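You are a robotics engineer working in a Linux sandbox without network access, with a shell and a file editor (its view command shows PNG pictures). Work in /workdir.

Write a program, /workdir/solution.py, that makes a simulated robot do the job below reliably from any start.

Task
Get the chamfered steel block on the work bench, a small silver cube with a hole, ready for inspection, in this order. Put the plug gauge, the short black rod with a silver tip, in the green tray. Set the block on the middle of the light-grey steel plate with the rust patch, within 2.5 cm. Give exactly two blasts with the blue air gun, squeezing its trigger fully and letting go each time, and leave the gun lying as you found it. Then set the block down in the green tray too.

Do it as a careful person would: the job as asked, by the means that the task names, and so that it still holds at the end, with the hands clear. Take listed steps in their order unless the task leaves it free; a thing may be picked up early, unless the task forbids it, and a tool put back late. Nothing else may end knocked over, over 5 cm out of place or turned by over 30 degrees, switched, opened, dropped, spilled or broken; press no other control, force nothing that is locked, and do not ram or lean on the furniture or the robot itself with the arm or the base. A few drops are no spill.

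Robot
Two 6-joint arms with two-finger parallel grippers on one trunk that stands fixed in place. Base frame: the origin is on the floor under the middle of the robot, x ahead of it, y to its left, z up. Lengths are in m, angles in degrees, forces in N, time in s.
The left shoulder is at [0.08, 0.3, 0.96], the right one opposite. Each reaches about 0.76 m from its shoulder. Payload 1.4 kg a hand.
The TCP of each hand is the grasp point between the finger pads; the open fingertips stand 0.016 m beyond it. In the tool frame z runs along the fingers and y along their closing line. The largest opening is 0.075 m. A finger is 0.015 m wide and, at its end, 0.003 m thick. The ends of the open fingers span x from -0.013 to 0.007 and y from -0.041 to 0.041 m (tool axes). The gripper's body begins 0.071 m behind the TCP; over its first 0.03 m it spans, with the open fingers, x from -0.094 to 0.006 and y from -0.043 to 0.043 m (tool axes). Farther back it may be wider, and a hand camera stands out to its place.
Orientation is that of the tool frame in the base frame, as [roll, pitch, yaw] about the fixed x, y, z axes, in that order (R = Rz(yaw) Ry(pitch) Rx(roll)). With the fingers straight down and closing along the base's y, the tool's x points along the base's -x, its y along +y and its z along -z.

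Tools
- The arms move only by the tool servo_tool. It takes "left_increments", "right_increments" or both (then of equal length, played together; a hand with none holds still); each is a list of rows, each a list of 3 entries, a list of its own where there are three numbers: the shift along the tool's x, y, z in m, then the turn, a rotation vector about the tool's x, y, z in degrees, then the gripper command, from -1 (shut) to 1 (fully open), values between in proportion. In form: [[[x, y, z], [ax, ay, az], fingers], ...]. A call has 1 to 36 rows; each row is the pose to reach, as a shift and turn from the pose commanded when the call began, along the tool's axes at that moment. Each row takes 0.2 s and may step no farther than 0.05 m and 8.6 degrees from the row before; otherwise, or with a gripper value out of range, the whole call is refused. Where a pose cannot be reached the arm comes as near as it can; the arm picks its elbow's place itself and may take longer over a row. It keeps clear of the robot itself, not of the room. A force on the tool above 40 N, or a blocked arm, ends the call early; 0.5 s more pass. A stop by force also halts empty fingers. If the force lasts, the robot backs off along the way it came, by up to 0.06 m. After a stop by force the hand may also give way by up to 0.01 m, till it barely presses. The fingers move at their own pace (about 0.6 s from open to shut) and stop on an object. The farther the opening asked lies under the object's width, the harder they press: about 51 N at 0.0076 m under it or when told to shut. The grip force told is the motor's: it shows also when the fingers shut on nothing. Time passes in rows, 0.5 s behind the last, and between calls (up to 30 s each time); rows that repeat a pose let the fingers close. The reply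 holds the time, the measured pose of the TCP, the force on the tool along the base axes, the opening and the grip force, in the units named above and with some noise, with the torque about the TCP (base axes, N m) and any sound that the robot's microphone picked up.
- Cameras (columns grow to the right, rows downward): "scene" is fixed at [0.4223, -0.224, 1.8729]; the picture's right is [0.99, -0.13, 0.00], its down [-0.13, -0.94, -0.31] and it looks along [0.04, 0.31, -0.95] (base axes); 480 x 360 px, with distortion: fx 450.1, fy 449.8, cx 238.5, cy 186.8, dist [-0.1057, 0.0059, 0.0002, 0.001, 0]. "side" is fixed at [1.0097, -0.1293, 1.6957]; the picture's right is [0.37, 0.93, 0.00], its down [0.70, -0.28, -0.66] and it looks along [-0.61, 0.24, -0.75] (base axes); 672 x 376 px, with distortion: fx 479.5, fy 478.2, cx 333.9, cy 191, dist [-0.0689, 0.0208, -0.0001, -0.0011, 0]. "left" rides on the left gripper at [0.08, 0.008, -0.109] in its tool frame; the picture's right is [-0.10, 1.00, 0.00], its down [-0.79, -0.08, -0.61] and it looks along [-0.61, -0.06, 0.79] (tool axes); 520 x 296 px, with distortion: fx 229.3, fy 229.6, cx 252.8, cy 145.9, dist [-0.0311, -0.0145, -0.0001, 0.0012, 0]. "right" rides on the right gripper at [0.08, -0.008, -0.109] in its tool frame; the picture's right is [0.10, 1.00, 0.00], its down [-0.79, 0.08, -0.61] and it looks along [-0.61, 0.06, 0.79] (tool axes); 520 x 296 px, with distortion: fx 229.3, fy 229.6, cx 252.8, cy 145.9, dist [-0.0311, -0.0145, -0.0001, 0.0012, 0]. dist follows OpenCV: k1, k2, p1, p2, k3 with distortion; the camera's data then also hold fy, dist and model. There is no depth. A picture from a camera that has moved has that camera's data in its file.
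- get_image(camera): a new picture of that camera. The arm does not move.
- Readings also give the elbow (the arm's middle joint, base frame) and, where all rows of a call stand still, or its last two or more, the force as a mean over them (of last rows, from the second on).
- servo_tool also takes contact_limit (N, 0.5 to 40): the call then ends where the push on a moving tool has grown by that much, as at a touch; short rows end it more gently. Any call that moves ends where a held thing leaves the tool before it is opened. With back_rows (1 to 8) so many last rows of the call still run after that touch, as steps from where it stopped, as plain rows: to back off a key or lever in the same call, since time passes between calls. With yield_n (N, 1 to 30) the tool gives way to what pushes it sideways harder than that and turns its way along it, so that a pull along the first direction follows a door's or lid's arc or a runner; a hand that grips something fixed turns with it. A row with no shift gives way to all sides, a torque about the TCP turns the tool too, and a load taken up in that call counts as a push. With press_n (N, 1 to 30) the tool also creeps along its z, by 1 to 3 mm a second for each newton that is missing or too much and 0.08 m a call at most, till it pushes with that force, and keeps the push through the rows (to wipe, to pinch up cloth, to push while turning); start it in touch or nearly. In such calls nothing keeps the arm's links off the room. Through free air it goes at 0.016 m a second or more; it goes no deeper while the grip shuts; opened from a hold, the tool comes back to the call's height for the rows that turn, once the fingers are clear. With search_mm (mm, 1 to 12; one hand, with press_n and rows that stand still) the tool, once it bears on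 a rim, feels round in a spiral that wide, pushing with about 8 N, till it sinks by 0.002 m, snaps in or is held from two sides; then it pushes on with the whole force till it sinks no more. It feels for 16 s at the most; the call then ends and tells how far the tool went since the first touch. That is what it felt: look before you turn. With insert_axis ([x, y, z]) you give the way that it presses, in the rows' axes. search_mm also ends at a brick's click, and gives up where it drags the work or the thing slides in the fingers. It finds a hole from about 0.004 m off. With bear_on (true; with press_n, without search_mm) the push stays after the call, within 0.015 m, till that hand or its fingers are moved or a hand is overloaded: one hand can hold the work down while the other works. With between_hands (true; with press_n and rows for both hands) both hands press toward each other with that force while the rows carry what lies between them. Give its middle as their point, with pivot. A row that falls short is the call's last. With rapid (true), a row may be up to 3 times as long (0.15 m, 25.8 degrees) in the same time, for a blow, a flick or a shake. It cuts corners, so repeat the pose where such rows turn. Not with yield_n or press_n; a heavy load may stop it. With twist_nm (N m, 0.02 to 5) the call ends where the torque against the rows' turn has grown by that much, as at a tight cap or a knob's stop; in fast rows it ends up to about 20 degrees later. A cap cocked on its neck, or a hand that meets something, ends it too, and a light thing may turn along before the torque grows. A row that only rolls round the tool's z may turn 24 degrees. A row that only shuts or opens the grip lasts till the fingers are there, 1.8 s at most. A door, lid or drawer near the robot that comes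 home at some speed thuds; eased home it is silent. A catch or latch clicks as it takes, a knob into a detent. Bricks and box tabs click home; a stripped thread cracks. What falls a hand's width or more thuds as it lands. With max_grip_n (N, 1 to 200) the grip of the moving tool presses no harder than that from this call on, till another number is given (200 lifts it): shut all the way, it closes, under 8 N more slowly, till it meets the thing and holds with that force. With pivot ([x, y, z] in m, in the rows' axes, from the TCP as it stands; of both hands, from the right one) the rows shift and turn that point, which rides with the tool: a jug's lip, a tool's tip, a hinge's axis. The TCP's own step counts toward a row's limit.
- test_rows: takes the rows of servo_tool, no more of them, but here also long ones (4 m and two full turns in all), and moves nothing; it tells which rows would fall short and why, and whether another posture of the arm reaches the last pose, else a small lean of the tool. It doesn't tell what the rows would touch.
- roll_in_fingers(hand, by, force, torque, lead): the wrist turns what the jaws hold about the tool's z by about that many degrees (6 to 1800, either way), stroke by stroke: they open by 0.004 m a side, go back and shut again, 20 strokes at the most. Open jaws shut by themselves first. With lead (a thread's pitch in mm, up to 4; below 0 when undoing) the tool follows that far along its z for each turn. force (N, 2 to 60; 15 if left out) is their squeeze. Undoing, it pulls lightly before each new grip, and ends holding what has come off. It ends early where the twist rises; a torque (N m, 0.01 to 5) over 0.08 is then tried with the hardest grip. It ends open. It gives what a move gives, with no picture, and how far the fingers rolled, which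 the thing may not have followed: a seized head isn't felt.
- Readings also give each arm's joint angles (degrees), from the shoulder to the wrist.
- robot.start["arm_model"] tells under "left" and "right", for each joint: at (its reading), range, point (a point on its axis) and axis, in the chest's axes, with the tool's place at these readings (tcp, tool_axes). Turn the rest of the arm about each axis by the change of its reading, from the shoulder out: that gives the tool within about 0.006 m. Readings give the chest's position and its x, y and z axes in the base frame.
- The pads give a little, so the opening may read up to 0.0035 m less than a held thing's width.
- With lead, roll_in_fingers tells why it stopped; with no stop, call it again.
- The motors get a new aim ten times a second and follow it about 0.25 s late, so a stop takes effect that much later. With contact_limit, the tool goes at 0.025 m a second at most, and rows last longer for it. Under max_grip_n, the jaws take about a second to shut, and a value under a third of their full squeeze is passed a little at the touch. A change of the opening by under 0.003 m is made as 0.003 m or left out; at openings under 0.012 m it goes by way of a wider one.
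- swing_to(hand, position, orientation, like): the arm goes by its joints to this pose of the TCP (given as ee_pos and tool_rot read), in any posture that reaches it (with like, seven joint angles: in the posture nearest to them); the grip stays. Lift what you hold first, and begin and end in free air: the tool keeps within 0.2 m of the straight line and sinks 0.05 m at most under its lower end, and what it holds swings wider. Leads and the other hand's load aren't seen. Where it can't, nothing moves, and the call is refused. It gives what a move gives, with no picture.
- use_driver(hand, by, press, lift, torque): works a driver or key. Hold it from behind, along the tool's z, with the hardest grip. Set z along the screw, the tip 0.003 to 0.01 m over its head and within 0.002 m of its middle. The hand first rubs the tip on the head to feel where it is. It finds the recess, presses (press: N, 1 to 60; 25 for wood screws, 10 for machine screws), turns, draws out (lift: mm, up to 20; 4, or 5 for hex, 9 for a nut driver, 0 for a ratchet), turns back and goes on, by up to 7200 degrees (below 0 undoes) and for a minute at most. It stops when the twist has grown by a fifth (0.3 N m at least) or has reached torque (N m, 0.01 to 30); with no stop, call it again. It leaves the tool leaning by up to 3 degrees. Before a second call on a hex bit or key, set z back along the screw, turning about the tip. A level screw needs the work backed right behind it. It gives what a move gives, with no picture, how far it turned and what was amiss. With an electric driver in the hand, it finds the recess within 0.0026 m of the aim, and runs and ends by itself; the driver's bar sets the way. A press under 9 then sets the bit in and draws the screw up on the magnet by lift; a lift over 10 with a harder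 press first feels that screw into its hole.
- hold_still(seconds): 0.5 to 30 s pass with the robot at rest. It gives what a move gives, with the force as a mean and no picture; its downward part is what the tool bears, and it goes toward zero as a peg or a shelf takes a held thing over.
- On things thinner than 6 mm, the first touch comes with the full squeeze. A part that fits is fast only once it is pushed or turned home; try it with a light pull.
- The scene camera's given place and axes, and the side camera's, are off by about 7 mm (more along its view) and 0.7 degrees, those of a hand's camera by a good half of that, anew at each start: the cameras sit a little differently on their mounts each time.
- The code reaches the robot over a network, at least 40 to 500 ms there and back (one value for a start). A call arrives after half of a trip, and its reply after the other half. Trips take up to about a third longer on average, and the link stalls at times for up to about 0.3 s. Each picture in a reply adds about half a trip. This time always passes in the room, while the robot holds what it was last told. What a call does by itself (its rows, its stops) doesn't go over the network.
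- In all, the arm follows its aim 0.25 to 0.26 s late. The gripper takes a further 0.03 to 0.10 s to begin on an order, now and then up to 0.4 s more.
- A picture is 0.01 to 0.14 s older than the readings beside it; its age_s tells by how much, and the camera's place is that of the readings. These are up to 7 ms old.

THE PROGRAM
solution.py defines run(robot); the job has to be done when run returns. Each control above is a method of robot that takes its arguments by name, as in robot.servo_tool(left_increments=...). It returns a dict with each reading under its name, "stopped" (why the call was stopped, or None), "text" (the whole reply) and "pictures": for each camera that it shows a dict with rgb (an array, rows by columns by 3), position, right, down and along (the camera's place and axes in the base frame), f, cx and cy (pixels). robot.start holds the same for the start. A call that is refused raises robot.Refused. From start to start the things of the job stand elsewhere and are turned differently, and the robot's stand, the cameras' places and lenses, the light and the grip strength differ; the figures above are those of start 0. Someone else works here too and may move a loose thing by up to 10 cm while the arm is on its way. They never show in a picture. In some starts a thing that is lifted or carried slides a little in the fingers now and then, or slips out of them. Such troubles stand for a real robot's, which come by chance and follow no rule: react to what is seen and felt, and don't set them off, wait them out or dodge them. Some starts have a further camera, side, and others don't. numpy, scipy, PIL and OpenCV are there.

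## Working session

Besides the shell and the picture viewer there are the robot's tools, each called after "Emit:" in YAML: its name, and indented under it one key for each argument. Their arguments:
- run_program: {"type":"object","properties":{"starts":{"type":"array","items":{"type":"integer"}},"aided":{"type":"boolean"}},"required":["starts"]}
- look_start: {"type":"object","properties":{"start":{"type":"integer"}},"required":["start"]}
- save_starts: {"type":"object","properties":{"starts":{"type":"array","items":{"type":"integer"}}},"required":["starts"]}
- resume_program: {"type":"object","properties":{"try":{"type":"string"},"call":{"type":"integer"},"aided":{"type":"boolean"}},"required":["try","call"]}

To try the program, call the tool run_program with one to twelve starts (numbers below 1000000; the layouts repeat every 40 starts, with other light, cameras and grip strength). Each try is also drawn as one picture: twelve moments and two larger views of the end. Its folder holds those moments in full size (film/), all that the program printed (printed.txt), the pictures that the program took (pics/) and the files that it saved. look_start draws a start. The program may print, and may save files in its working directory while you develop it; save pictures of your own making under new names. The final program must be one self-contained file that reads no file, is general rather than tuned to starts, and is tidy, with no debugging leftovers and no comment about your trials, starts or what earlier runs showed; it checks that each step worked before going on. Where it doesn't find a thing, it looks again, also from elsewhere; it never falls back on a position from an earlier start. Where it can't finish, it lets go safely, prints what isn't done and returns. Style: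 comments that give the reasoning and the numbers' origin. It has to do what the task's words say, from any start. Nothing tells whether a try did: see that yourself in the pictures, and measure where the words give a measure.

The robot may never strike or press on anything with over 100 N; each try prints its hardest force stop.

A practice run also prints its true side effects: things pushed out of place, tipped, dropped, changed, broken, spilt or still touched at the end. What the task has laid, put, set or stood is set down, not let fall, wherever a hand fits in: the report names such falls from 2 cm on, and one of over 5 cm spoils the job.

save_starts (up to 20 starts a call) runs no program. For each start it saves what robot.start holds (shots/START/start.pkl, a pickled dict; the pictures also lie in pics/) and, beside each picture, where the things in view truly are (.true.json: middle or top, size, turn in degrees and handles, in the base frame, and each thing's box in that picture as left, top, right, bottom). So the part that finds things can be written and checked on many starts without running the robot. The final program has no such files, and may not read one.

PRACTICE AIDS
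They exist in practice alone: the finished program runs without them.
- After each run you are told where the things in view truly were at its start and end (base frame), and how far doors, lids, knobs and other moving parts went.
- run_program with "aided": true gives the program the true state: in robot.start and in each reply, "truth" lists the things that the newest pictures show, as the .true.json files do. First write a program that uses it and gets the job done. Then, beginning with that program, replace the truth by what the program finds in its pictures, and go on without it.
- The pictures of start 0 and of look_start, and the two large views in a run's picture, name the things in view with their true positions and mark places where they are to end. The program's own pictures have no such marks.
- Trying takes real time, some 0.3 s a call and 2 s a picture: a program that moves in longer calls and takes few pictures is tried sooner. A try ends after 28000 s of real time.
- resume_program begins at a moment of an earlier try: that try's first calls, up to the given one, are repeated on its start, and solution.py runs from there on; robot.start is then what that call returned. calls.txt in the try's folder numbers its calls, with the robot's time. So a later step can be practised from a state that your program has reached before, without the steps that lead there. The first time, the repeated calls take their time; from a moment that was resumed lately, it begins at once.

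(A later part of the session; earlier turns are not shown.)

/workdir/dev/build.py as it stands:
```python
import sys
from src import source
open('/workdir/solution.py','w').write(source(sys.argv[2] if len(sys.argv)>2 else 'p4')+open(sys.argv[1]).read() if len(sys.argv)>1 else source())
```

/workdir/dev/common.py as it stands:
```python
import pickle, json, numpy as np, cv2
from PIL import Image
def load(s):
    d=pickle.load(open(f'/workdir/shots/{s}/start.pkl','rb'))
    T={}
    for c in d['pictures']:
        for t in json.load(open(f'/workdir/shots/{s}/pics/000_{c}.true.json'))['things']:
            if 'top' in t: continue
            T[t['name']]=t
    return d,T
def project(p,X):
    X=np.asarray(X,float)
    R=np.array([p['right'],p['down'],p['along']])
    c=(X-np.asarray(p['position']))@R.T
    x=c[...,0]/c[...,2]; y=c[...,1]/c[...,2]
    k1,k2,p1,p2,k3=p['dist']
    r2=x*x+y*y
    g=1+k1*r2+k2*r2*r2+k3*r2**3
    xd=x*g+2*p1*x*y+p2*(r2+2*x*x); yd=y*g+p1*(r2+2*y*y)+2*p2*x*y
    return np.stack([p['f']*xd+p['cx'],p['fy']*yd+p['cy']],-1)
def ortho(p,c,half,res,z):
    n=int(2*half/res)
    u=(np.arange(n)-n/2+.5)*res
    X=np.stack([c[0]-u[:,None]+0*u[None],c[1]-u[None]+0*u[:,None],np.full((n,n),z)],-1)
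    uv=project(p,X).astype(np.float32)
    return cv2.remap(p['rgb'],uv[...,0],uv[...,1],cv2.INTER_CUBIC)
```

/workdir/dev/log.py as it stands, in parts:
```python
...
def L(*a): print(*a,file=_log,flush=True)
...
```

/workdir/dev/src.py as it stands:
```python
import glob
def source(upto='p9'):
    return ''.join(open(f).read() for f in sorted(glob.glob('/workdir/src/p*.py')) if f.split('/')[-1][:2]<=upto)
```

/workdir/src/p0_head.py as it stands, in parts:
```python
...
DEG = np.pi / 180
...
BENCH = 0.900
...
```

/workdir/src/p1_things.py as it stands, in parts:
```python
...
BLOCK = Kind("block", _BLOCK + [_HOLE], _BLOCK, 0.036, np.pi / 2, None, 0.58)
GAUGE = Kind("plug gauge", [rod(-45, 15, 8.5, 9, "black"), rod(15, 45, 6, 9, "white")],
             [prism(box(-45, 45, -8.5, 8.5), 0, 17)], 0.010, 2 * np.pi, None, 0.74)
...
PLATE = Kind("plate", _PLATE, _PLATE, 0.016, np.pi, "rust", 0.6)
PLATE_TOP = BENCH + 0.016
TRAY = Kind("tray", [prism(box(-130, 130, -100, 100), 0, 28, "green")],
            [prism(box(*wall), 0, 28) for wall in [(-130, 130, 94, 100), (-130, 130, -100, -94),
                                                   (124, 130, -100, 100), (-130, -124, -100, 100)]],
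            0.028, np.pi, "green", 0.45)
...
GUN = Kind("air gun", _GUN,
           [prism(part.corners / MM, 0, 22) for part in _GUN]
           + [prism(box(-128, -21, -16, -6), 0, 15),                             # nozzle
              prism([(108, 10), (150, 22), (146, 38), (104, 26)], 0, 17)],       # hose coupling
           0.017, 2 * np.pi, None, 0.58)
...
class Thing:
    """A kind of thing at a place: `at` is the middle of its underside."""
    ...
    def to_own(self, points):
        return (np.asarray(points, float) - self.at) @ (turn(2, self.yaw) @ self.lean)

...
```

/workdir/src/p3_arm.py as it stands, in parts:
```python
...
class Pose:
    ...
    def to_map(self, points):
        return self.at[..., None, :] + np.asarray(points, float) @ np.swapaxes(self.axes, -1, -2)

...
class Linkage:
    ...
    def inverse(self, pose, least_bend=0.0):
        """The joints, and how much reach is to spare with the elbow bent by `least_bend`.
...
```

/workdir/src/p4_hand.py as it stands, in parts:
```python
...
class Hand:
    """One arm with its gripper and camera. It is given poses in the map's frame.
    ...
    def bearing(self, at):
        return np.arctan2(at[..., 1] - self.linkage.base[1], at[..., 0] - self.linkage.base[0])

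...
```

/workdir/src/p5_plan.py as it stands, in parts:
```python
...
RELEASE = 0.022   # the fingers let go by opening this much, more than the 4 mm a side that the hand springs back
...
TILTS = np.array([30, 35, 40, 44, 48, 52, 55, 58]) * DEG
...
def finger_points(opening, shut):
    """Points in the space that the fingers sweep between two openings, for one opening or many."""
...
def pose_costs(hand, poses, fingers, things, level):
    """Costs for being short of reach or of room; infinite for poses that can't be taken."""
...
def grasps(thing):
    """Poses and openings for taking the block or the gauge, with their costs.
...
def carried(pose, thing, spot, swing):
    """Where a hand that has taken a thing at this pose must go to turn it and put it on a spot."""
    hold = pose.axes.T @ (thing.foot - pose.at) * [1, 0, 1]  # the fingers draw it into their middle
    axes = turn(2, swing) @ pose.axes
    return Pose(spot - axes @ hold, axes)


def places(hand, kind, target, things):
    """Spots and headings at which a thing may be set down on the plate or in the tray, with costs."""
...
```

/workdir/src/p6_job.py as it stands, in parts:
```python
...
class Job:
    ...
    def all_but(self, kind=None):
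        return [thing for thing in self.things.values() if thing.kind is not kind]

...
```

```bash
cd /workdir/dev; python3 rep.py 32; grep -v '^  move' ../runs/032_start44/log.txt | cut -c1-330 | grep -E 'PLAN|SURVEY|down|!!'
```

```text
032_start61 [p>t l c1.3 t40] 0.76 0.70 op14.6 0^40 0^43 0^47 2^50 3^40 F0.76/1 dz-2.2 [NONE] [DRAG right tilt 64 xz [-0.37  0.88 -0.31] way [-31. -39.  -0.]] 0.76 0.74 dz2.4 [b>p r c11.8 t52] [DRAG right tilt 60 xz [-0.48  0.82 -0.3 ] way [-41. -29.  -0.]] 0.76 0.73 dz2.4 [b>p r c2.5 t52] 0.53 0.42 ab0.11/8 !! put the block isn't where it was [b>p r c2.5 t52] 0.67 0.45 ab0.15/9 op41.8 1^34 1^33 2^31 1^44 Fnone dz-0.1 [GUN right tilt 35 head 35] 0.70 0.66 ab1.00/0 <click> op36.2 <click> op35.5 [b>t l c0.9 t40] 0.79 0.70 op42.0 1^42 1^51 2^44 1^44 F0.83/1 dz-2.2 gunyaw ['355'] ['355']
032_start64 [p>t l c1.3 t40] 0.80 0.78 op15.1 0^47 0^43 0^41 0^47 0^25 F0.74/2 dz-0.7 [NONE] [DRAG right tilt 72 xz [-0.29  0.9  -0.33] way [-47. -17.  -0.]] 0.69 0.62 dz-2.2 [b>p r c2.6 t55] 0.61 0.45 ab0.00/41 !! put the block isn't where it was [b>p r c2.6 t55] 0.61 0.47 ab0.00/41 op41.8 0^34 0^35 0^34 1^37 F0.73/1 dz-0.5 [GUN right tilt 35 head 35] 0.71 0.66 ab1.00/0 <click> op37.5 <click> op35.6 [b>t l c0.9 t40] 0.73 0.61 op41.8 1^41 7^45 9^44 0^56 1^56 F0.77/2 dz-0.4 gunyaw ['356'] ['352']
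032_start55 [p>t l c1.7 t40] 0.82 0.74 op15.1 1^45 1^51 0^43 0^44 0^46 F0.60/1 dz3.0 [b>p l c7.9 t58] [DRAG left tilt 64 xz [-0.31 -0.9  -0.31] way [-42.  27.  -0.]] 0.77 0.75 dz-4.4 [b>p l c1.6 t48] 0.57 0.47 ab0.46/28 !! put the block isn't where it was [b>p l c1.7 t48] 0.56 0.51 ab0.28/20 op41.8 !! put stopped in row 2 (left hand): the arm was blocked; the commanded pose is now the me dz-6.1 [b>p l c0.8 t44] 0.63 0.58 op42.0 6^33 6^44 1^28 Fnone dz-1.7 [GUN right tilt 40 head 35] 0.62 0.61 ab0.99/1 <click> op36.5 <click> op37.1 [b>t l c0.9 t30] 0.78 0.74 op41.8 3^47 3^40 3^41 3^57 F0.82/1 dz0.4 gunyaw ['354'] ['346']
032_start69 [p>t l c2.8 t48] 0.72 0.70 op14.8 2^47 0^39 0^47 0^55 0^41 F0.60/1 dz-0.9 [NONE] [DRAG right tilt 80 xz [-0.21  0.92 -0.34] way [-48. -15.  -0.]] 0.67 0.55 dz-2.4 [NONE] [DRAG right tilt 68 xz [-0.27  0.91 -0.32] way [-48. -15.  -0.]] 0.72 0.59 dz-4.1 [b>p r c2.4 t52] 0.68 0.40 ab0.41/5 !! put the block isn't where it was [b>p r c2.4 t52] 0.59 0.40 ab0.39/9 op41.9 0^34 1^39 0^45 F0.87/0 dz-0.4 [GUN right tilt 40 head 35] 0.64 0.64 ab1.00/0 <click> op36.9 <click> op36.9 [b>t l c1.7 t48] 0.52 0.41 ab0.05/41 !! put the block isn't where it was [b>t l c1.7 t48] 0.58 0.43 ab0.07/41 op41.9 2^41 3^50 2^44 8^45 8^45 F0.71/7 dz2.9 gunyaw ['355'] ['348']
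032_start50 [p>t l c3.0 t48] 0.80 0.13 ab0.85/33 !! put the plug gauge isn't where it was [p>t l c2.6 t44] 0.68 0.65 op16.8 1^40 1^46 0^42 1^42 1^44 F0.78/1 dz-0.4 [NONE] [DRAG right tilt 80 xz [-0.16  0.93 -0.34] way [-48.  14.  -0.]] 0.78 0.66 dz-1.8 [NONE] [DRAG right tilt 72 xz [ 0.28 -0.9  -0.33] way [-50.  -1.  -0.]] 0.73 0.74 dz-2.0 [NONE] [DRAG right tilt 62 xz [-0.3   0.91 -0.3 ] way [-50.  -1.  -0.]] 0.76 0.72 dz-1.3 [b>p r c3.9 t48] 0.64 0.51 ab1.00/0 op41.9 1^39 5^40 4^39 F0.88/1 dz5.8 [GUN right tilt 44 head 35] 0.60 0.62 ab0.99/0 <click> op35.7 <click> op34.9 [b>t l c1.8 t48] 0.58 0.46 ab0.59/0 !! put the block isn't where it was [b>t l c1.9 t48] 0.60 0.42 ab0.53/1 op41.8 1^42 1^54 6^41 6^46 F0.76/1 dz2.2 gunyaw ['357'] ['354']
032_start67 [p>t l c1.8 t48] 0.68 0.70 op14.8 1^45 1^40 3^43 2^57 1^24 F0.67/5 dz1.0 [b>p r c1.3 t48] 0.66 0.40 ab0.50/17 !! put the block isn't where it was [b>p r c1.4 t48] 0.67 0.42 ab0.47/16 op41.8 2^29 2^52 2^30 F0.87/1 dz2.1 [GUN right tilt 44 head 35] 0.63 0.63 ab0.98/0 <click> op36.4 <click> op35.6 [b>t l c1.5 t48] 0.59 0.39 ab0.22/6 !! put the block isn't where it was [b>t l c1.5 t48] 0.61 0.40 ab0.20/6 op41.8 2^43 2^48 1^46 0^44 F0.72/3 dz0.3 gunyaw ['355'] ['354']
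032_start78 [p>t l c1.7 t35] 0.77 0.81 op14.7 3^40 3^43 0^42 0^43 1^42 0^20 F0.77/2 dz-2.3 [b>p r c6.0 t58] 0.42 ab1.00/0 0.40 ab1.01/1 op41.9 3^39 3^44 1^38 2^39 2^43 Fnone dz0.8 [GUN right tilt 35 head 35] 0.67 0.63 ab1.00/1 <click> op36.4 <click> op35.8 [b>t l c1.1 t35] 0.73 0.61 op41.9 5^45 5^49 2^46 2^47 2^44 F0.74/2 dz-2.0 gunyaw ['357'] ['354']
032_start44 [p>t l c20.2 t55] 0.72 LOOKFAIL 0.73 op16.9 1^43 1^55 1^45 1^53 1^43 5^44 F0.74/1 dz4.9 [b>p r c4.8 t58] 0.44 ab1.00/0 0.46 ab0.97/1 op41.8 1^40 2^36 2^41 1^31 1^34 1^33 1^30 1^29 1^29 1^29 1^28 1^30 F0.89/1 dz3.1 [GUN right tilt 30 head 35] 0.72 0.71 ab1.01/0 <click> op37.8 <click> op38.2 [NONE] !! put no hand can take the block to the tray gunyaw ['309'] ['302']
SURVEY plate [602.  80. 900.] 135 s0.91 | tray [784. 142. 900.] 133 s0.72 | air gun [458. -50. 900.] 309 s0.76 | plug gauge [603.  80. 916.] 314 s0.88 | block [ 648. -152.  900.] 59 s0.81
PLAN block tray left cost 2.9 tilt 55 grasp [-4.  2. 26.] spot [60. 30.  4.] swing 11 open 75
PLAN plug gauge tray left cost 20.2 tilt 55 grasp [-12.  13.  17.] spot [60. -0.  4.] swing 37 open 55
 down l t87.9 at [730.7 187.6 926.5] tilt 57.9 lead [ -9.   2. -22.] op 16.9  dz 4.9
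SURVEY plate [602.  79. 900.] 135 s0.91 | tray [784. 142. 900.] 133 s0.73 | air gun [461. -53. 900.] 311 s0.76 | plug gauge [740. 181. 904.] 350 s0.91 | block [ 648. -152.  900.] 59 s0.80
PLAN block plate right cost 4.8 tilt 58 grasp [-2. -3. 30.] spot [ 0.  0. 16.] swing -14 open 75
 down r t166.9 at [596.3  75.6 951.8] tilt 59.5 lead [ -3.  -4. -16.] op 41.8  dz 3.1
SURVEY plate [602.  80. 900.] 135 s0.92 | tray [784. 142. 900.] 133 s0.71 | air gun [458. -50. 900.] 309 s0.76 | plug gauge [739. 182. 904.] 350 s0.91 | block [602.  80. 916.] 46 s0.84
SURVEY plate [602.  80. 900.] 135 s0.92 | tray [784. 142. 900.] 133 s0.73 | air gun [460. -50. 900.] 302 s0.77 | plug gauge [739. 181. 904.] 350 s0.91 | block [602.  80. 916.] 45 s0.84
PLAN block tray None
!! put no hand can take the block to the tray
```

View /workdir/runs/032_start44/film.png

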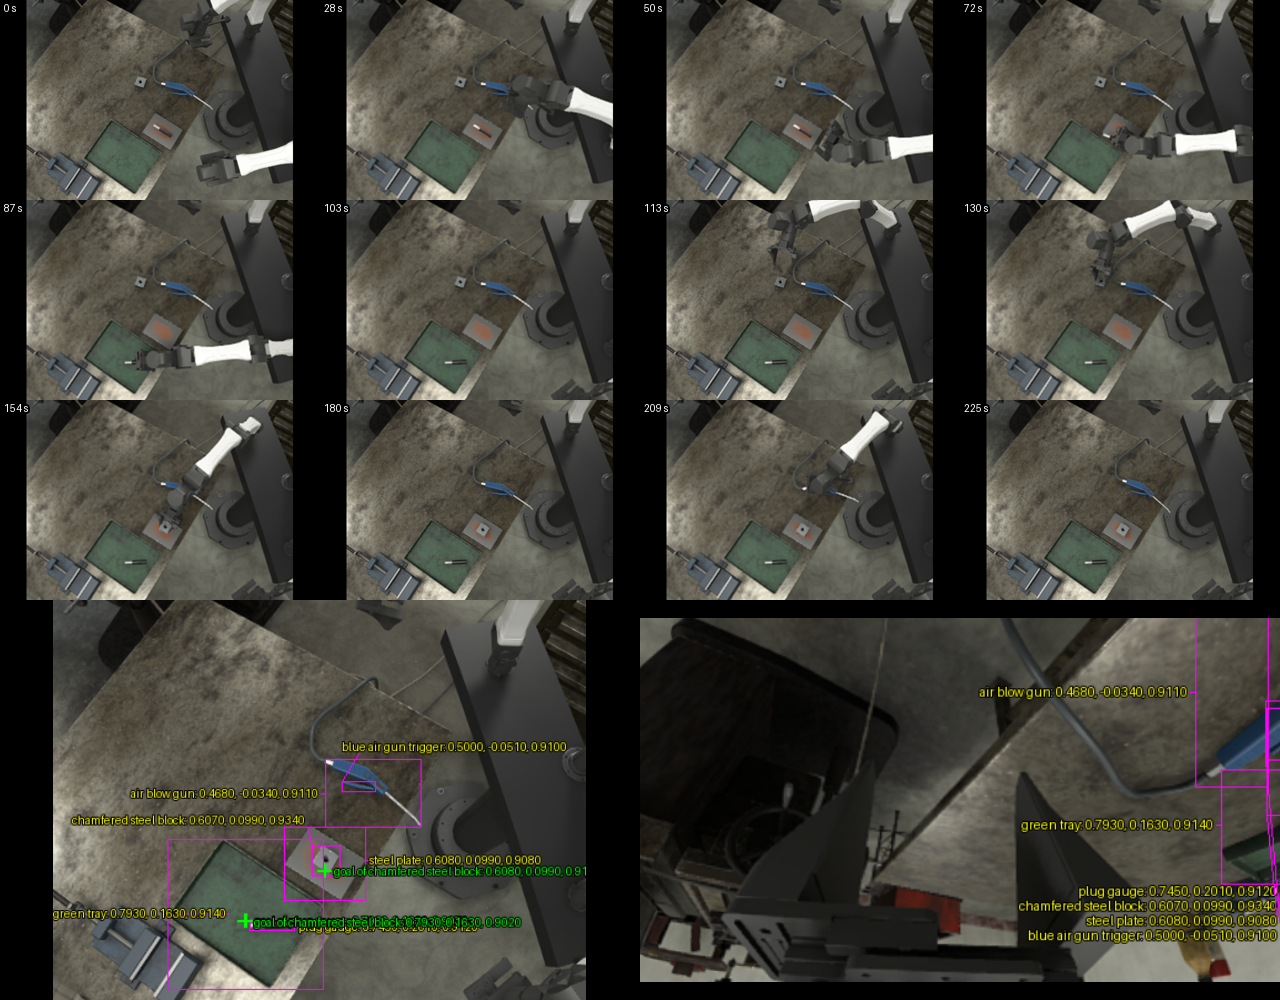

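```bash
cd /workdir/dev; cat > t_feas.py <<'EOF'
import sys
from src import source
exec(source('p9'))
from common import load
N={'steel plate':(PLATE,90),'green tray':(TRAY,0),'air blow gun':(GUN,-2),'plug gauge':(GAUGE,180),'chamfered steel block':(BLOCK,0)}
class Rb: pass
d,T=load(int(sys.argv[1])); rb=Rb(); rb.start=d; j=Job(rb)
j.things={k:Thing(k,np.array([*T[n]['centre'][:2],PLATE_TOP if k is GAUGE else BENCH]),(T[n]['yaw']+dy)*DEG) for n,(k,dy) in N.items()}
hand=j.hands[0]; tray=j.things[TRAY]
at=j.things[PLATE].to_map([0,0,PLATE.height])
for thing in (j.things[GAUGE],Thing(BLOCK,at,hand.bearing(at))):
    others=[t for t in j.all_but(thing.kind) if t.kind is not GAUGE]
    poses,openings,gc=grasps(thing); tilts=np.arccos(-poses.axes[:,2,2])
    closing=finger_points(openings,np.where(thing.kind is BLOCK,BLOCK.width,0.012)); releasing=finger_points(thing.kind.width+RELEASE,thing.kind.width)
    costs=gc+pose_costs(hand,poses,closing,others,thing.at[2])
    spots,headings,sc=places(hand,thing.kind,tray,others)
    own=(tray.to_own(spots)*1000).round().astype(int); res={}
    for tilt in TILTS:
        best=np.where(np.isclose(tilts,tilt),costs,np.inf).argmin()
        sw=headings-np.arctan2(*poses.axes[best,1::-1,2])
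        tot=costs[best]+sc+pose_costs(hand,carried(poses[best],thing,spots,sw),releasing,others,spots[0,2])
        for o,t in zip(own,tot):
            k=tuple(o[:2])
            if t<res.get(k,(np.inf,))[0]: res[k]=(t,tilt/DEG)
    print(thing.kind.name)
    xs=sorted(set(own[:,0])); 
    for y in sorted(set(own[:,1])):
        if any((x,y) in res for x in xs): print(f'{y:4d}',' '.join(f'{x:3d}:{res[x,y][0]:4.1f}/{res[x,y][1]:.0f}' for x in xs if (x,y) in res))
EOF
python3 t_feas.py 4; grep -E 'PLAN|SURVEY' ../runs/*_start4/log.txt | cut -c1-260 | tail -14
```

```text
plug gauge
   0  60: 5.1/55  75: 9.5/52
  15  45: 5.9/55  60: 4.2/52  75: 7.7/52
  30  30: 8.6/55  45: 4.4/55  60: 2.7/52  75: 5.4/48
  45  30: 6.9/55  45: 4.6/55  60: 3.7/52
  60  45: 9.8/52  60: 8.8/52
block
 -15  75: 6.6/58
   0  60: 7.7/58  75: 4.9/58
  15  60: 4.6/58  75: 3.6/55
  30  45: 4.7/58  60: 2.7/55  75: 3.0/55
  45  30: 8.3/58  45: 4.6/58  60: 3.6/55  75: 3.0/52
../runs/018_start4/log.txt:SURVEY plate [604.  88. 900.] 135 s0.91 | tray [787. 151. 900.] 133 s0.76 | air gun [455. -53. 900.] 295 s0.77 | plug gauge [715. 147. 904.] 327 s0.94 | block [601.  91. 916.] 45 s0.86
../runs/018_start4/log.txt:PLAN block tray left cost 5.7 tilt 58 grasp [-3.  3. 26.] spot [75. -0.  4.] swing 37 open 75
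../runs/018_start4/log.txt:SURVEY plate [604.  88. 900.] 135 s0.91 | tray [787. 151. 900.] 133 s0.76 | air gun [455. -53. 900.] 295 s0.78 | plug gauge [716. 146. 904.] 327 s0.95 | block [606.  92. 916.] 49 s0.84
../runs/018_start4/log.txt:PLAN block tray left cost 10.1 tilt 58 grasp [-3.  3. 26.] spot [75. 15.  4.] swing 22 open 75
../runs/018_start4/log.txt:SURVEY plate [604.  88. 900.] 135 s0.91 | tray [787. 151. 900.] 134 s0.75 | air gun [455. -53. 900.] 296 s0.77 | plug gauge [715. 146. 904.] 326 s0.94 | block [724. 191. 904.] 70 s0.82
../runs/019_start4/log.txt:SURVEY plate [604.  88. 900.] 135 s0.91 | tray [787. 151. 900.] 133 s0.76 | air gun [460. -44. 900.] 310 s0.77 | plug gauge [604.  88. 916.] 314 s0.91 | block [ 649. -143.  900.] 60 s0.82
../runs/019_start4/log.txt:SURVEY plate [604.  88. 900.] 135 s0.91 | tray [787. 151. 900.] 134 s0.75 | air gun [466. -40. 900.] 294 s0.77 | plug gauge [604.  88. 916.] 314 s0.90 | block [ 649. -143.  900.] 59 s0.82
../runs/019_start4/log.txt:SURVEY plate [604.  88. 900.] 135 s0.91 | tray [787. 151. 900.] 134 s0.76 | air gun [467. -45. 900.] 295 s0.78 | plug gauge [604.  88. 916.] 314 s0.91 | block [ 649. -143.  900.] 59 s0.82
../runs/019_start4/log.txt:SURVEY plate [604.  88. 900.] 135 s0.91 | tray [787. 151. 900.] 133 s0.75 | air gun [462. -56. 900.] 296 s0.78 | plug gauge [604.  88. 916.] 314 s0.91 | block [ 649. -143.  900.] 60 s0.82
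../runs/019_start4/log.txt:SURVEY plate [604.  88. 900.] 135 s0.91 | tray [787. 151. 900.] 134 s0.76 | air gun [465. -58. 900.] 296 s0.78 | plug gauge [604.  88. 916.] 314 s0.91 | block [ 649. -143.  900.] 60 s0.82
../runs/023_start4/log.txt:SURVEY plate [604.  88. 900.] 135 s0.91 | tray [787. 151. 900.] 133 s0.76 | air gun [460. -44. 900.] 310 s0.77 | plug gauge [604.  88. 916.] 314 s0.91 | block [ 649. -143.  900.] 60 s0.82
../runs/023_start4/log.txt:SURVEY plate [604.  88. 900.] 135 s0.91 | tray [787. 151. 900.] 133 s0.76 | air gun [461. -50. 900.] 305 s0.78 | plug gauge [604.  88. 916.] 314 s0.90 | block [ 649. -143.  900.] 60 s0.82
../runs/023_start4/log.txt:SURVEY plate [604.  88. 900.] 135 s0.90 | tray [787. 151. 900.] 133 s0.75 | air gun [459. -54. 900.] 301 s0.78 | plug gauge [604.  88. 916.] 314 s0.90 | block [ 649. -143.  900.] 60 s0.82
../runs/023_start4/log.txt:SURVEY plate [604.  88. 900.] 135 s0.91 | tray [787. 151. 900.] 133 s0.76 | air gun [458. -65. 900.] 299 s0.78 | plug gauge [604.  88. 916.] 314 s0.91 | block [ 649. -143.  900.] 59 s0.82
```

```bash
cd /workdir/dev; grep -n -B22 -A12 '!! put stopped' ../runs/032_start55/log.txt | cut -c1-200
```

```text
87-  move l t134.6 at [ 343.4  402.  1049.9] tilt 15.1 lead [-3.  1. -0.] op 74.5  err [ 1.6 -0.6 -0.1] 0.3
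88-SURVEY plate [567. 101. 900.] -0 s0.91 | tray [648. 299. 900.] 167 s0.83 | air gun [556. -94. 900.] 354 s0.78 | plug gauge [714. 321. 904.] 3 s0.94 | block [705. 105. 900.] 57 s0.83
89-PLAN block plate left cost 1.7 tilt 48 grasp [-8.  4. 26.] spot [ 0.  0. 16.] swing 4 open 75
90-  move l t138.8 at [ 639.7  137.6 1030.7] tilt 48.2 lead [-0. -2. -1.] op 74.5  err [-2.9  3.   0.7] 0.7
91-  move l t140.0 at [643.9 135.1 977. ] tilt 46.7 lead [-2. -3.  9.] op 74.5  err [ 1.3  0.4 -9.1] 1.3
92- look True [-0.3 -0.2 -0.8] [-4.  0.  4.]
93- fit block [-5.  1.  0.] 0 s0.56
94-  move l t142.9 at [669.8 120.5 969.6] tilt 49.7 lead [ 0. -2. -7.] op 74.5  err [-1.5 -0.5 15.3] 1.7
95- look True [-0.2  0.2  0.6] [-4.  0.  4.]
96- fit block [-6.  1.  0.] -2 s0.51
97- above block 0.28 gap 20
98-  move l t146.3 at [684.9 113.7 940. ] tilt 48.0 lead [-2. -1. -6.] op 74.5  err [ 2.1 -1.9 -1.6] 0.5
99-  move l t147.1 at [690.  112.6 933.2] tilt 48.1 lead [-1. -1. -6.] op 74.5  err [-0.5  0.8  0.1] 0.2
100-  move l t148.0 at [696.1 109.3 924.3] tilt 47.9 lead [-1. -2. -4.] op 74.5  err [-0.7  0.5 -1.7] 0.2
101- fingers 0 l t150.6 at [697.6 109.  927.1] tilt 47.9 lead [-2. -1. -7.] op 41.8  60.4 
102-  move l t151.3 at [687.9 111.8 923.6] tilt 46.5 lead [-3. -1. 11.] op 41.8  err [ -9.7   2.8 -17.5] 1.4
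103-  move l t152.5 at [684.7 112.8 929.3] tilt 46.5 lead [ 1. -2. 20.] op 41.8  err [-12.9   3.8  -8.3] 1.4
104-  move l t153.5 at [683.1 113.8 929.7] tilt 46.1 lead [ 2. -3. 34.] op 41.8  err [-14.5   4.8 -13.7] 1.8
105-  move l t154.6 at [676.2 116.6 933.8] tilt 44.8 lead [10. -6. 45.] op 41.8  err [-21.4   7.6  -9.8] 3.1
106-  move l t155.5 at [682.5 114.1 940.7] tilt 46.8 lead [10. -7. 52.] op 41.8  err [-15.1   5.1  -7.1] 1.1
107-  move l t156.6 at [682.2 113.4 949.5] tilt 47.6 lead [ 9. -6. 58.] op 41.8  err [-15.4   4.4  -5.2] 0.3
108-  move l t158.0 at [667.2 118.9 934.8] tilt 42.9 lead [0. 0. 0.] op 41.8 stopped in row 2 (left hand): the arm was blocked; the commanded pose is now the measured one err [-30.4   9.9 -23.3] 5.0
109:!! put stopped in row 2 (left hand): the arm was blocked; the commanded pose is now the measured one
110-  move l t159.0 at [674.1 117.5 929.3] tilt 44.4 lead [-7.  1. -7.] op 41.8  err [ 6.9 -1.4  6.5] 1.5
111-  move l t160.0 at [673.4 116.1 928.5] tilt 45.3 lead [-12.   4. -14.] op 41.8  err [ 6.2 -2.8  6.4] 2.4
112-  move l t161.0 at [667.3 118.3 928.8] tilt 43.1 lead [-12.   5. -19.] op 41.8  err [ 0.1 -0.7  5.2] 0.3
113- down l t161.0 at [667.3 118.3 928.8] tilt 43.1 lead [-12.   5. -19.] op 41.8  dz -6.1
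114- fingers 0.0638 l t164.2 at [680.8 114.6 938.3] tilt 46.5 lead [-14.   4. -12.] op 63.8  0.0 
115-  move l t165.4 at [ 677.3  115.  1006.2] tilt 49.6 lead [-11.   4. -36.] op 63.8  err [-3.5  0.4 22.9] 3.1
116- fingers 0.075 l t167.4 at [673.8 115.5 994. ] tilt 47.7 lead [ -8.   3. -23.] op 74.8  0.1 
117-  move l t171.4 at [ 347.1  404.  1015.9] tilt 15.5 lead [-14.   1.  10.] op 74.8  err [  5.3   1.3 -34.1] 3.7
118-SURVEY plate [567. 101. 900.] -0 s0.91 | tray [649. 299. 900.] 167 s0.83 | air gun [556. -94. 900.] 354 s0.78 | plug gauge [714. 321. 904.] 3 s0.94 | block [680. 111. 900.] 65 s0.88
119-PLAN block plate left cost 0.8 tilt 44 grasp [-4.  2. 26.] spot [ 0.  0. 16.] swing 3 open 75
120-  move l t176.6 at [ 617.2  141.4 1028.3] tilt 43.6 lead [ 5. -4.  2.] op 74.8  err [-5.   3.8 -1.7] 1.3
121-  move l t177.7 at [619.7 135.8 977.4] tilt 42.7 lead [ 7. -2. 12.] op 74.8  err [-2.5 -1.9 -9.7] 1.4
```

```bash
cd /workdir/dev; cat > /tmp/leads.py <<'EOF'
import glob,re
import numpy as np
for d in sorted(glob.glob('/workdir/runs/0[23]*_start*')):
    try: Ls=open(d+'/log.txt').read().splitlines()
    except OSError: continue
    best={}
    for l in Ls:
        m=re.match(r'  move (\w) t\S+ at \[(.*?)\] tilt (\S+) lead \[(.*?)\] op (\S+)',l)
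        if m:
            v=np.array(m[4].split(),float); n=np.linalg.norm(v)
            if n>best.get(m[1],(0,))[0]: best[m[1]]=(round(n),m[2].split()[0],m[3],m[5])
    bl=sum('blocked' in l for l in Ls if l.startswith('  move')); fs=sum('force' in l for l in Ls if l.startswith('  move'))
    if max(b[0] for b in best.values())>50 or bl or fs: print(d.split('/')[-1],best,bl,fs)
EOF
python3 /tmp/leads.py; grep -h -B1 'blocked' ../runs/*/log.txt | grep move | cut -c1-130 | head -40
```

```text
021_start10 {'l': (48, '621.3', '48.1', '41.8'), 'r': (58, '691.1', '61.1', '74.9')} 0 0
021_start14 {'l': (51, '561.5', '40.0', '41.8'), 'r': (67, '699.1', '54.9', '41.8')} 0 0
021_start25 {'l': (60, '654.9', '48.7', '41.8'), 'r': (22, '607.1', '35.4', '37.1')} 0 0
021_start30 {'l': (46, '578.4', '40.2', '41.9'), 'r': (61, '687.1', '52.0', '41.9')} 0 0
021_start37 {'l': (56, '683.5', '63.1', '74.5'), 'r': (32, '614.8', '35.9', '37.1')} 0 0
025_start66 {'l': (44, '523.1', '34.6', '42.0'), 'r': (61, '706.9', '51.6', '42.0')} 0 0
026_start22 {'l': (38, '511.2', '34.6', '41.8'), 'r': (80, '563.9', '35.5', '41.8')} 0 0
029_start25 {'l': (63, '673.2', '58.2', '42.2'), 'r': (6, '480.1', '36.0', '75.1')} 0 0
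029_start33 {'l': (48, '504.4', '39.3', '41.8'), 'r': (59, '656.', '45.3', '41.9')} 0 0
029_start35 {'l': (50, '565.4', '43.5', '41.8'), 'r': (55, '696.7', '52.1', '41.8')} 0 0
029_start38 {'l': (43, '552.6', '34.4', '42.0'), 'r': (65, '611.5', '54.2', '42.0')} 0 0
030_start15 {'l': (80, '705.3', '57.2', '41.9'), 'r': (4, '482.8', '35.6', '74.9')} 2 1
030_start38 {'l': (40, '555.2', '33.8', '42.0'), 'r': (71, '669.3', '58.0', '42.0')} 0 0
031_start15 {'l': (81, '691.1', '58.0', '41.9'), 'r': (20, '594.9', '35.6', '38.7')} 0 1
031_start26 {'l': (41, '523.', '34.4', '42.0'), 'r': (53, '666.8', '43.8', '41.8')} 0 0
031_start38 {'l': (43, '558.', '34.7', '42.0'), 'r': (63, '680.4', '54.2', '42.0')} 0 0
032_start44 {'l': (24, '710.', '53.5', '16.9'), 'r': (63, '585.5', '57.6', '41.8')} 0 0
032_start50 {'l': (57, '613.5', '48.1', '41.8'), 'r': (60, '681.', '47.7', '41.9')} 0 0
032_start55 {'l': (59, '682.2', '47.6', '41.8'), 'r': (24, '611.5', '40.6', '36.5')} 1 0
032_start61 {'l': (49, '574.6', '39.8', '42.0'), 'r': (56, '669.5', '51.3', '41.8')} 0 0
032_start64 {'l': (45, '571.5', '39.8', '41.8'), 'r': (68, '695.6', '53.7', '41.8')} 0 0
032_start67 {'l': (60, '616.4', '46.0', '41.8'), 'r': (55, '618.3', '47.5', '41.8')} 0 0
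032_start69 {'l': (57, '603.7', '46.6', '41.9'), 'r': (60, '683.5', '51.7', '41.9')} 0 0
032_start78 {'l': (46, '551.6', '33.4', '41.9'), 'r': (68, '699.1', '57.4', '41.9')} 0 0
  move l t156.1 at [705.3  94.3 949.4] tilt 57.2 lead [15. -5. 78.] op 41.9  err [ -8.5   3.3 -12.6] 1.0
  move l t157.8 at [693.9  97.5 938.3] tilt 53.4 lead [0. 0. 0.] op 41.9 stopped in row 2 (left hand): the arm was blocked; the co
  move l t198.1 at [697.8  96.2 939.4] tilt 53.6 lead [14. -5. 54.] op 41.9  err [-1.9 -0.2  1.5] 0.1
  move l t199.5 at [687.2 100.4 921.8] tilt 49.6 lead [0. 0. 0.] op 41.6 stopped in row 1 (left hand): the arm was blocked; the co
  move l t156.6 at [682.2 113.4 949.5] tilt 47.6 lead [ 9. -6. 58.] op 41.8  err [-15.4   4.4  -5.2] 0.3
  move l t158.0 at [667.2 118.9 934.8] tilt 42.9 lead [0. 0. 0.] op 41.8 stopped in row 2 (left hand): the arm was blocked; the co
```

```bash
cd /workdir/runs/032_start55; ls; sed -n 98,112p calls.txt | cut -c1-400
```

```text
calls.txt
film
film.png
log.txt
pics
printed.txt
solution.py
98 147.1 s servo_tool
99 148.0 s servo_tool
100 149.5 s servo_tool
101 150.6 s hold_still
102 151.3 s servo_tool
103 152.5 s servo_tool
104 153.5 s servo_tool
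105 154.6 s servo_tool
106 155.5 s servo_tool
107 156.6 s servo_tool
108 158.0 s servo_tool
109 159.0 s servo_tool
110 160.0 s servo_tool
111 161.0 s servo_tool
112 162.2 s servo_tool
```

```bash
cd /workdir/dev; cat >> log.py <<'EOF'
_dr_=Hand.drive
def _drive(h,aims,**k):
    t0=h.reply['t']; r=_dr_(h,aims,**k)
    if aims and h.fingers==-1:
        dj=(h.linkage.inverse(aims[-1])[0]-h.linkage.inverse(h.read)[0])/DEG
        L('   jl',dj.round(1),'bend %.0f'%(h.linkage.inverse(h.read)[0][2]/DEG),'rows',len(aims),'dt %.1f'%(h.reply['t']-t0),'F',np.round(h.reply[h.side+'_wrist_force']),r or '')
    return r
Hand.drive=_drive
EOF
python3 build.py log.py p9
```

```text
(no output)
```

Emit:
run_program:
  starts: [55,15]
  aided: true

```text
start 55: the program ran to its end; ended at 314 s after 252 calls; force stops 0; side effects: none; picture: runs/033_start55/film.png
truly, at the start (base frame, m): plug gauge middle [0.56, 0.1, 0.925], turned 180.0 degrees; green tray middle [0.641, 0.3, 0.914], turned 167.0 degrees; chamfered steel block middle [0.733, 0.08, 0.918], turned 147.0 degrees; steel plate middle [0.56, 0.1, 0.908], turned -90.0 degrees; blue air gun trigger middle [0.586, -0.08, 0.91], turned to -0.0 degrees (shut 0.0, open 14.0); green tray top [0.641, 0.3, 0.902], turned 166.0 degrees; air blow gun middle [0.553, -0.095, 0.911], turned -4.0 degrees; steel slug middle [0.521, 0.58, 0.908], turned 180.0 degrees; scrap tin middle [0.54, 0.58, 0.93], turned -180.0 degrees; steel slug middle [0.559, 0.58, 0.908], turned 180.0 degrees; steel slug middle [0.54, 0.599, 0.908], turned -180.0 degrees; vice jaw middle [0.788, 0.46, 0.943], slid to 0.0 (shut -0.03, open 0.052)
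truly, at the end (base frame, m): plug gauge middle [0.681, 0.337, 0.912], turned -176.0 degrees; green tray middle [0.641, 0.3, 0.914], turned 167.0 degrees; chamfered steel block middle [0.579, 0.281, 0.922], turned 179.0 degrees; steel plate middle [0.56, 0.1, 0.908], turned -90.0 degrees; blue air gun trigger middle [0.583, -0.085, 0.91], turned to -0.0 degrees (shut 0.0, open 14.0); green tray top [0.641, 0.3, 0.902], turned 166.0 degrees; steel slug middle [0.521, 0.58, 0.908], turned 180.0 degrees; scrap tin middle [0.54, 0.58, 0.93], turned -180.0 degrees; steel slug middle [0.54, 0.599, 0.908], turned -180.0 degrees; steel slug middle [0.559, 0.58, 0.908], turned 180.0 degrees; air blow gun middle [0.549, -0.097, 0.911], turned -9.0 degrees
truly, parts that move: blue air gun trigger turns from 0 (shut) to 14 (open) degrees: -0 at the start, -0 to 14 on the way, -0 at the end; vice jaw slides from -30 (shut) to 52 (open) mm: 0 at the start, 0 to 0 on the way, 0 at the end; vice crank turns from 0 (shut) to 360 (open) degrees: 0 at the start, 0 to 0 on the way, 0 at the end
Looking again: the block isn't where it was
Looking again: stopped in row 1 (left hand): the held thing left the tool; the commanded pose is now the measured one
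Looking again: the block isn't where it was
Looking again: the air gun isn't where it was
Looking again: the block isn't where it was
Done: the plug gauge and the block are in the tray, and two blasts were given.

start 15: the program ran to its end; ended at 255 s after 181 calls; force stops 0; side effects: none; picture: runs/033_start15/film.png
truly, at the start (base frame, m): plug gauge middle [0.56, 0.1, 0.925], turned 180.0 degrees; green tray middle [0.641, 0.3, 0.914], turned 167.0 degrees; chamfered steel block middle [0.733, 0.08, 0.918], turned 147.0 degrees; steel plate middle [0.56, 0.1, 0.908], turned -90.0 degrees; blue air gun trigger middle [0.586, -0.08, 0.91], turned to -0.0 degrees (shut 0.0, open 14.0); green tray top [0.641, 0.3, 0.902], turned 166.0 degrees; air blow gun middle [0.553, -0.095, 0.911], turned -4.0 degrees; scrap tin middle [0.54, 0.58, 0.93], turned -180.0 degrees; vice jaw middle [0.788, 0.46, 0.943], slid to 0.0 (shut -0.03, open 0.052)
truly, at the end (base frame, m): plug gauge middle [0.689, 0.326, 0.912], turned -178.0 degrees; green tray middle [0.641, 0.3, 0.914], turned 167.0 degrees; chamfered steel block middle [0.592, 0.278, 0.922], turned 179.0 degrees; steel plate middle [0.56, 0.1, 0.908], turned -90.0 degrees; blue air gun trigger middle [0.581, -0.082, 0.91], turned to -0.0 degrees (shut 0.0, open 14.0); green tray top [0.641, 0.3, 0.902], turned 166.0 degrees; scrap tin middle [0.54, 0.58, 0.93], turned -180.0 degrees; air blow gun middle [0.547, -0.095, 0.911], turned -7.0 degrees; wire brush middle [0.63, 0.76, 0.92], turned -100.0 degrees; vice jaw middle [0.788, 0.46, 0.943], slid to 0.0 (shut -0.03, open 0.052)
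truly, parts that move: blue air gun trigger turns from 0 (shut) to 14 (open) degrees: -0 at the start, -0 to 14 on the way, -0 at the end; vice jaw slides from -30 (shut) to 52 (open) mm: 0 at the start, 0 to 0 on the way, 0 at the end; vice crank turns from 0 (shut) to 360 (open) degrees: 0 at the start, 0 to 0 on the way, 0 at the end
Looking again: the air gun isn't where it was
Done: the plug gauge and the block are in the tray, and two blasts were given.
```

```bash
cd /workdir/dev; for s in 55 15; do echo == $s; grep -E 'jl|PLAN|!!' ../runs/033_start$s/log.txt | awk '/PLAN block plate/{p=1} /PLAN block tray/{if(p)exit} p' | cut -c1-120 | head -42; done
```

```text
== 55
PLAN block plate left cost 7.9 tilt 58 grasp [-12.   8.  30.] spot [ 0.  0. 16.] swing 13 open 75
PLAN block plate left cost 1.6 tilt 52 grasp [-4.  2. 26.] spot [ 0.  0. 16.] swing 5 open 75
!! put the block isn't where it was
PLAN block plate left cost 1.6 tilt 52 grasp [-4.  2. 26.] spot [ 0.  0. 16.] swing 5 open 75
   jl [-0.   0.8 -0.5  0.3  0.1 -0.3] bend 32 rows 1 dt 1.7 F [-6.  1. -0.] 
   jl [ 0.   0.1 -0.6 -1.  -0.1 -0.4] bend 29 rows 1 dt 0.9 F [ 7. -2.  2.] 
   jl [ 0.  -0.8 -0.6 -2.1  0.1 -0.2] bend 29 rows 1 dt 0.8 F [ 0.  0. -1.] 
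   jl [ 0.1 -1.8 -1.3 -1.4  0.2 -0. ] bend 29 rows 1 dt 0.8 F [ 2.  1. -2.] 
   jl [-0.1 -2.6 -1.5 -1.6  0.1  0. ] bend 30 rows 1 dt 0.8 F [19. -5. -2.] 
   jl [-0.2 -3.4 -1.4 -3.1  0.1 -0. ] bend 29 rows 1 dt 0.8 F [18. -5. -3.] 
   jl [-0.2 -3.5 -0.8 -4.4  0.2 -0.1] bend 29 rows 2 dt 1.0 F [16. -4. -3.] 
   jl [-0.2 -3.  -0.6 -3.   0.1 -0.2] bend 29 rows 1 dt 1.0 F [13. -3. -0.] 
   jl [-0.2 -2.2 -0.6  1.8  0.2 -0.1] bend 29 rows 1 dt 1.5 F [1. 0. 0.] stopped in row 1 (left hand): the held thing le
!! put stopped in row 1 (left hand): the held thing left the tool; the commanded pose is now the measured one
PLAN block plate left cost 1.3 tilt 52 grasp [-4.  2. 26.] spot [ 0.  0. 16.] swing 4 open 75
!! put the block isn't where it was
PLAN block plate left cost 1.4 tilt 52 grasp [-4.  2. 26.] spot [ 0.  0. 16.] swing 4 open 75
   jl [ 0.   2.9 -3.8  1.5  0.5 -0.5] bend 35 rows 1 dt 1.5 F [-6.  2. -0.] 
   jl [-0.   2.7 -5.   0.6  0.4 -0.5] bend 33 rows 1 dt 0.8 F [-15.   3.  -3.] 
   jl [-0.   1.6 -4.6 -0.4  0.4 -0.6] bend 33 rows 1 dt 0.8 F [ 8. -2.  0.] 
   jl [ 0.   0.8 -5.  -0.7  0.5 -0.6] bend 33 rows 1 dt 0.8 F [10. -3. -1.] 
   jl [-0.1 -0.3 -5.  -1.   0.5 -0.5] bend 33 rows 1 dt 0.7 F [ 2. -1. -4.] 
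   jl [-0.1 -0.9 -5.3 -2.4  0.8 -0.3] bend 33 rows 1 dt 0.8 F [-7.  2. -8.] 
   jl [-0.  -1.2 -4.6 -3.6  0.8 -0.1] bend 33 rows 2 dt 1.0 F [-9.  2. -7.] 
   jl [ 0.  -1.7 -3.9 -3.4  0.9 -0. ] bend 32 rows 1 dt 0.8 F [ 3.  0. -6.] 
   jl [-0.2 -2.  -0.6 -5.2  0.  -0.4] bend 61 rows 3 dt 1.3 F [10. -3. -2.] 
   jl [ 0.  -1.1 -1.5 -5.7  0.2 -0.4] bend 83 rows 3 dt 1.3 F [ 8. -3. -4.] 
   jl [ 0.2  0.3 -1.4 -5.4  0.7 -0.2] bend 84 rows 2 dt 2.0 F [ 4. -2. -1.] 
   jl [ 0.4  0.4 -2.2 -4.2  0.8 -0.1] bend 84 rows 2 dt 0.9 F [-1.  0. -2.] 
   jl [ 0.4  0.6 -1.6 -4.6  0.9  0.1] bend 85 rows 2 dt 1.0 F [-0. -0. -1.] 
   jl [ 0.5  1.3 -1.4 -3.3  1.   0.3] bend 86 rows 2 dt 1.0 F [-1.  0.  0.] 
   jl [ 0.5  1.8 -1.1 -1.9  0.8  0.1] bend 86 rows 2 dt 1.0 F [-2.  1.  2.] 
   jl [ 0.4  2.2 -1.  -0.3  0.5  0.1] bend 86 rows 2 dt 0.9 F [-4.  1.  2.] 
   jl [ 0.2  0.4 -0.  -0.1  0.1 -0. ] bend 86 rows 3 dt 1.2 F [ 5. -1. -0.] 
!! blow the air gun isn't where it was
   jl [ 0.8  0.3  0.3  0.6 -0.8  0.6] bend 43 rows 1 dt 1.6 F [ 1. -1.  1.] 
   jl [ 0.8  0.4 -0.1  1.8 -1.9  0.1] bend 43 rows 2 dt 1.0 F [-0. -0. -1.] 
   jl [ 0.8  0.5 -0.4  2.7 -2.2  0.1] bend 43 rows 1 dt 0.8 F [5. 0. 1.] 
   jl [ 0.8  0.4 -0.8  1.7 -1.4  0.8] bend 43 rows 1 dt 1.5 F [ 3. -0.  1.] 
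   jl [ 0.9  0.3 -1.2  1.9 -1.   1.3] bend 43 rows 1 dt 0.9 F [12.  2.  0.] 
   jl [ 0.9  0.1 -1.3  1.7 -1.   1.4] bend 43 rows 1 dt 0.7 F [-5. -4. -5.] 
   jl [ 1.  -0.1 -1.2  1.5 -0.9  1.5] bend 42 rows 1 dt 0.8 F [12.  2.  0.] 
== 15
PLAN block plate left cost 5.3 tilt 58 grasp [-12.   8.  30.] spot [ 0.  0. 16.] swing 11 open 75
   jl [-0.3  0.2  0.1  0.2 -0.4 -0.2] bend 22 rows 1 dt 1.8 F [-7.  2.  0.] 
   jl [-0.2 -2.5  2.3 -0.8 -0.1 -0.2] bend 26 rows 1 dt 1.0 F [17. -4.  2.] 
   jl [-0.1 -2.   0.1 -0.2  0.3 -0.2] bend 28 rows 2 dt 1.1 F [11. -3.  0.] 
   jl [-0.1 -2.4 -0.8 -0.6  0.6 -0.2] bend 29 rows 2 dt 1.2 F [10. -3. -1.] 
   jl [-0.1 -2.9 -1.  -2.5  0.8 -0.1] bend 29 rows 2 dt 1.1 F [12. -3. -2.] 
   jl [-0.1 -2.7 -2.1 -4.5  0.8 -0.1] bend 30 rows 2 dt 1.2 F [-10.   2.  -8.] 
   jl [-0.1 -3.2 -1.9 -4.7  0.7 -0.1] bend 30 rows 2 dt 1.2 F [-6.  2. -8.] 
   jl [-0.1 -3.5 -1.1 -4.9  0.7 -0. ] bend 29 rows 2 dt 1.2 F [21. -5. -2.] 
   jl [-0.3 -2.8 -0.5 -6.7 -0.1 -0.2] bend 59 rows 2 dt 1.6 F [13. -3. -3.] 
   jl [-0.3 -2.7 -0.8 -6.2 -0.5 -0.5] bend 79 rows 2 dt 1.6 F [ 9. -3. -5.] 
   jl [ 0.1 -2.6 -0.5 -6.2 -0.3 -0.4] bend 93 rows 2 dt 1.6 F [ 6. -2. -5.] 
   jl [ 0.3 -2.  -0.8 -5.6  0.2 -0.4] bend 95 rows 2 dt 2.0 F [ 3. -2. -4.] 
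   jl [ 0.4 -0.9 -0.7 -5.7  0.7 -0.1] bend 96 rows 2 dt 1.2 F [ 0. -0. -2.] 
   jl [ 0.2 -0.6 -1.  -5.2  0.4  0.1] bend 96 rows 2 dt 1.1 F [-3.  1. -2.] 
   jl [ 0.1 -0.3 -0.4 -3.8  0.1  0.4] bend 96 rows 2 dt 1.2 F [ 2. -1.  2.] 
   jl [ 0.   0.   0.  -2.1 -0.2  0.3] bend 97 rows 2 dt 1.2 F [-1.  0.  1.] 
   jl [ 0.1  0.4  0.3 -0.2 -0.3  0.2] bend 97 rows 2 dt 1.1 F [1. 0. 3.] 
   jl [ 0.2  0.4  0.   2.4 -0.4  0.1] bend 97 rows 2 dt 1.2 F [-4.  2. -0.] 
   jl [-0.2  0.1  0.1  0.1 -0.3  0. ] bend 97 rows 3 dt 1.5 F [ 3. -2.  1.] 
!! blow the air gun isn't where it was
   jl [ 0.3  0.6 -0.1  0.8 -1.1  0.2] bend 32 rows 1 dt 2.5 F [-4. -3. -0.] 
   jl [ 0.5  0.4  0.   1.8 -2.1 -0. ] bend 31 rows 2 dt 1.2 F [4. 0. 1.] 
   jl [ 0.7  0.2  0.3  2.6 -2.5  0.1] bend 31 rows 1 dt 0.9 F [13.  1.  5.] 
   jl [ 0.9  0.   0.7  3.1 -2.5  0.5] bend 31 rows 1 dt 1.0 F [14.  3.  3.] 
   jl [ 1.1 -0.1  0.7  3.7 -2.5  0.9] bend 31 rows 1 dt 1.0 F [9. 1. 2.] 
   jl [ 0.8  0.3  0.   2.2 -1.7  0.7] bend 32 rows 1 dt 2.0 F [7. 0. 2.] 
   jl [ 0.5 -0.   0.4  1.  -1.   0.9] bend 31 rows 1 dt 1.0 F [-10.  -5.  -4.] 
   jl [ 0.4 -0.1  0.2  0.7 -0.7  0.8] bend 32 rows 1 dt 0.9 F [ 0. -1. -0.] 
   jl [ 0.3 -0.3  0.3  0.6 -0.8  0.8] bend 31 rows 1 dt 1.0 F [ 1. -1. -2.] 
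```

```bash
cd /workdir/dev; cat > /tmp/fits.py <<'EOF'
import glob,re
import numpy as np
res={}
for d in sorted(glob.glob('/workdir/runs/0[123]*_start*')):
    if int(d.split('/')[-1][:3])<17: continue
    try: Ls=open(d+'/log.txt').read().splitlines()
    except OSError: continue
    sv=[(i,{m[0].strip():np.array(m[1].split(),float) for m in re.findall(r'(?:SURVEY|\|) ([a-z ]+) \[(.*?)\]',l)}) for i,l in enumerate(Ls) if l.startswith('SURVEY')]
    for i,l in enumerate(Ls):
        if "isn't where" in l:
            k=re.search(r'the (.*) isn',l)[1]
            b=[s for j,s in sv if j<i]; a=[s for j,s in sv if j>i]
            if not a or not b or k not in a[0]: continue
            g=np.linalg.norm((a[0][k]-b[-1][k])[:2])
            fits=[]
            for x in Ls[i-1::-1]:
                if x.startswith(('PLAN','GUN','DRAG','SPREAD')): break
                if x.startswith(' fit'): 
                    m=re.search(r'\[(.*?)\] \S+ s(\S+)',x); fits.insert(0,f"{m[2]}/{np.linalg.norm(np.array(m[1].split(),float)):.0f}")
            res.setdefault((k,g>6),[]).append(f"{d.split('start')[1]}:{g:.0f} "+','.join(fits))
for k,v in res.items(): print(k,len(v),' | '.join(v))
EOF
python3 /tmp/fits.py
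```

```text
('block', np.False_) 25 14:0 0.71/2,0.65/2 | 14:1 0.15/12 | 14:1 0.13/12 | 14:1 0.13/13 | 14:1 0.16/9 | 14:0 0.17/13 | 24:0 0.60/5,0.47/2 | 24:0 0.69/1,0.49/1 | 10:0 0.52/8 | 36:0 0.50/2,0.45/3 | 37:0 0.76/1,0.47/1 | 60:4 0.44/5,0.57/11 | 60:0 0.46/7,0.33/8 | 33:1 0.70/2,0.48/2 | 15:0 0.52/9,0.38/7 | 50:0 0.58/4,0.46/11 | 55:0 0.57/6,0.47/4 | 61:0 0.53/5,0.42/1 | 64:0 0.61/1,0.45/2 | 67:0 0.66/2,0.40/8 | 67:0 0.59/4,0.39/5 | 69:0 0.68/3,0.40/4 | 69:0 0.52/4,0.41/8 | 55:0 0.61/3,0.36/10 | 55:0 0.59/4,0.35/9
('plug gauge', np.True_) 10 17:40 0.08/14 | 21:31 0.76/1,0.17/14 | 14:31 0.79/0,0.10/14 | 30:31 0.14/16 | 3:32 0.04/12 | 31:30 0.10/14 | 5:32 0.07/15 | 60:31 0.20/16 | 25:32 0.09/13 | 50:37 0.80/1,0.13/17
('plug gauge', np.False_) 4 31:4 0.57/3,0.38/11 | 22:0 0.52/12,0.48/11 | 22:0 0.54/13,0.44/11 | 22:0 0.50/3
('block', np.True_) 2 66:78 0.09/17 | 55:42 0.25/12
('tray', np.False_) 4 22:0 0.84/2,0.82/2 | 22:1 0.85/1,0.81/1 | 53:2 0.81/0,0.79/0 | 53:0 0.75/1,0.66/0
('plate', np.False_) 1 53:0 0.67/4,0.59/5
('air gun', np.False_) 2 15:0 0.68/6,0.65/9 | 55:0 0.61/10
```

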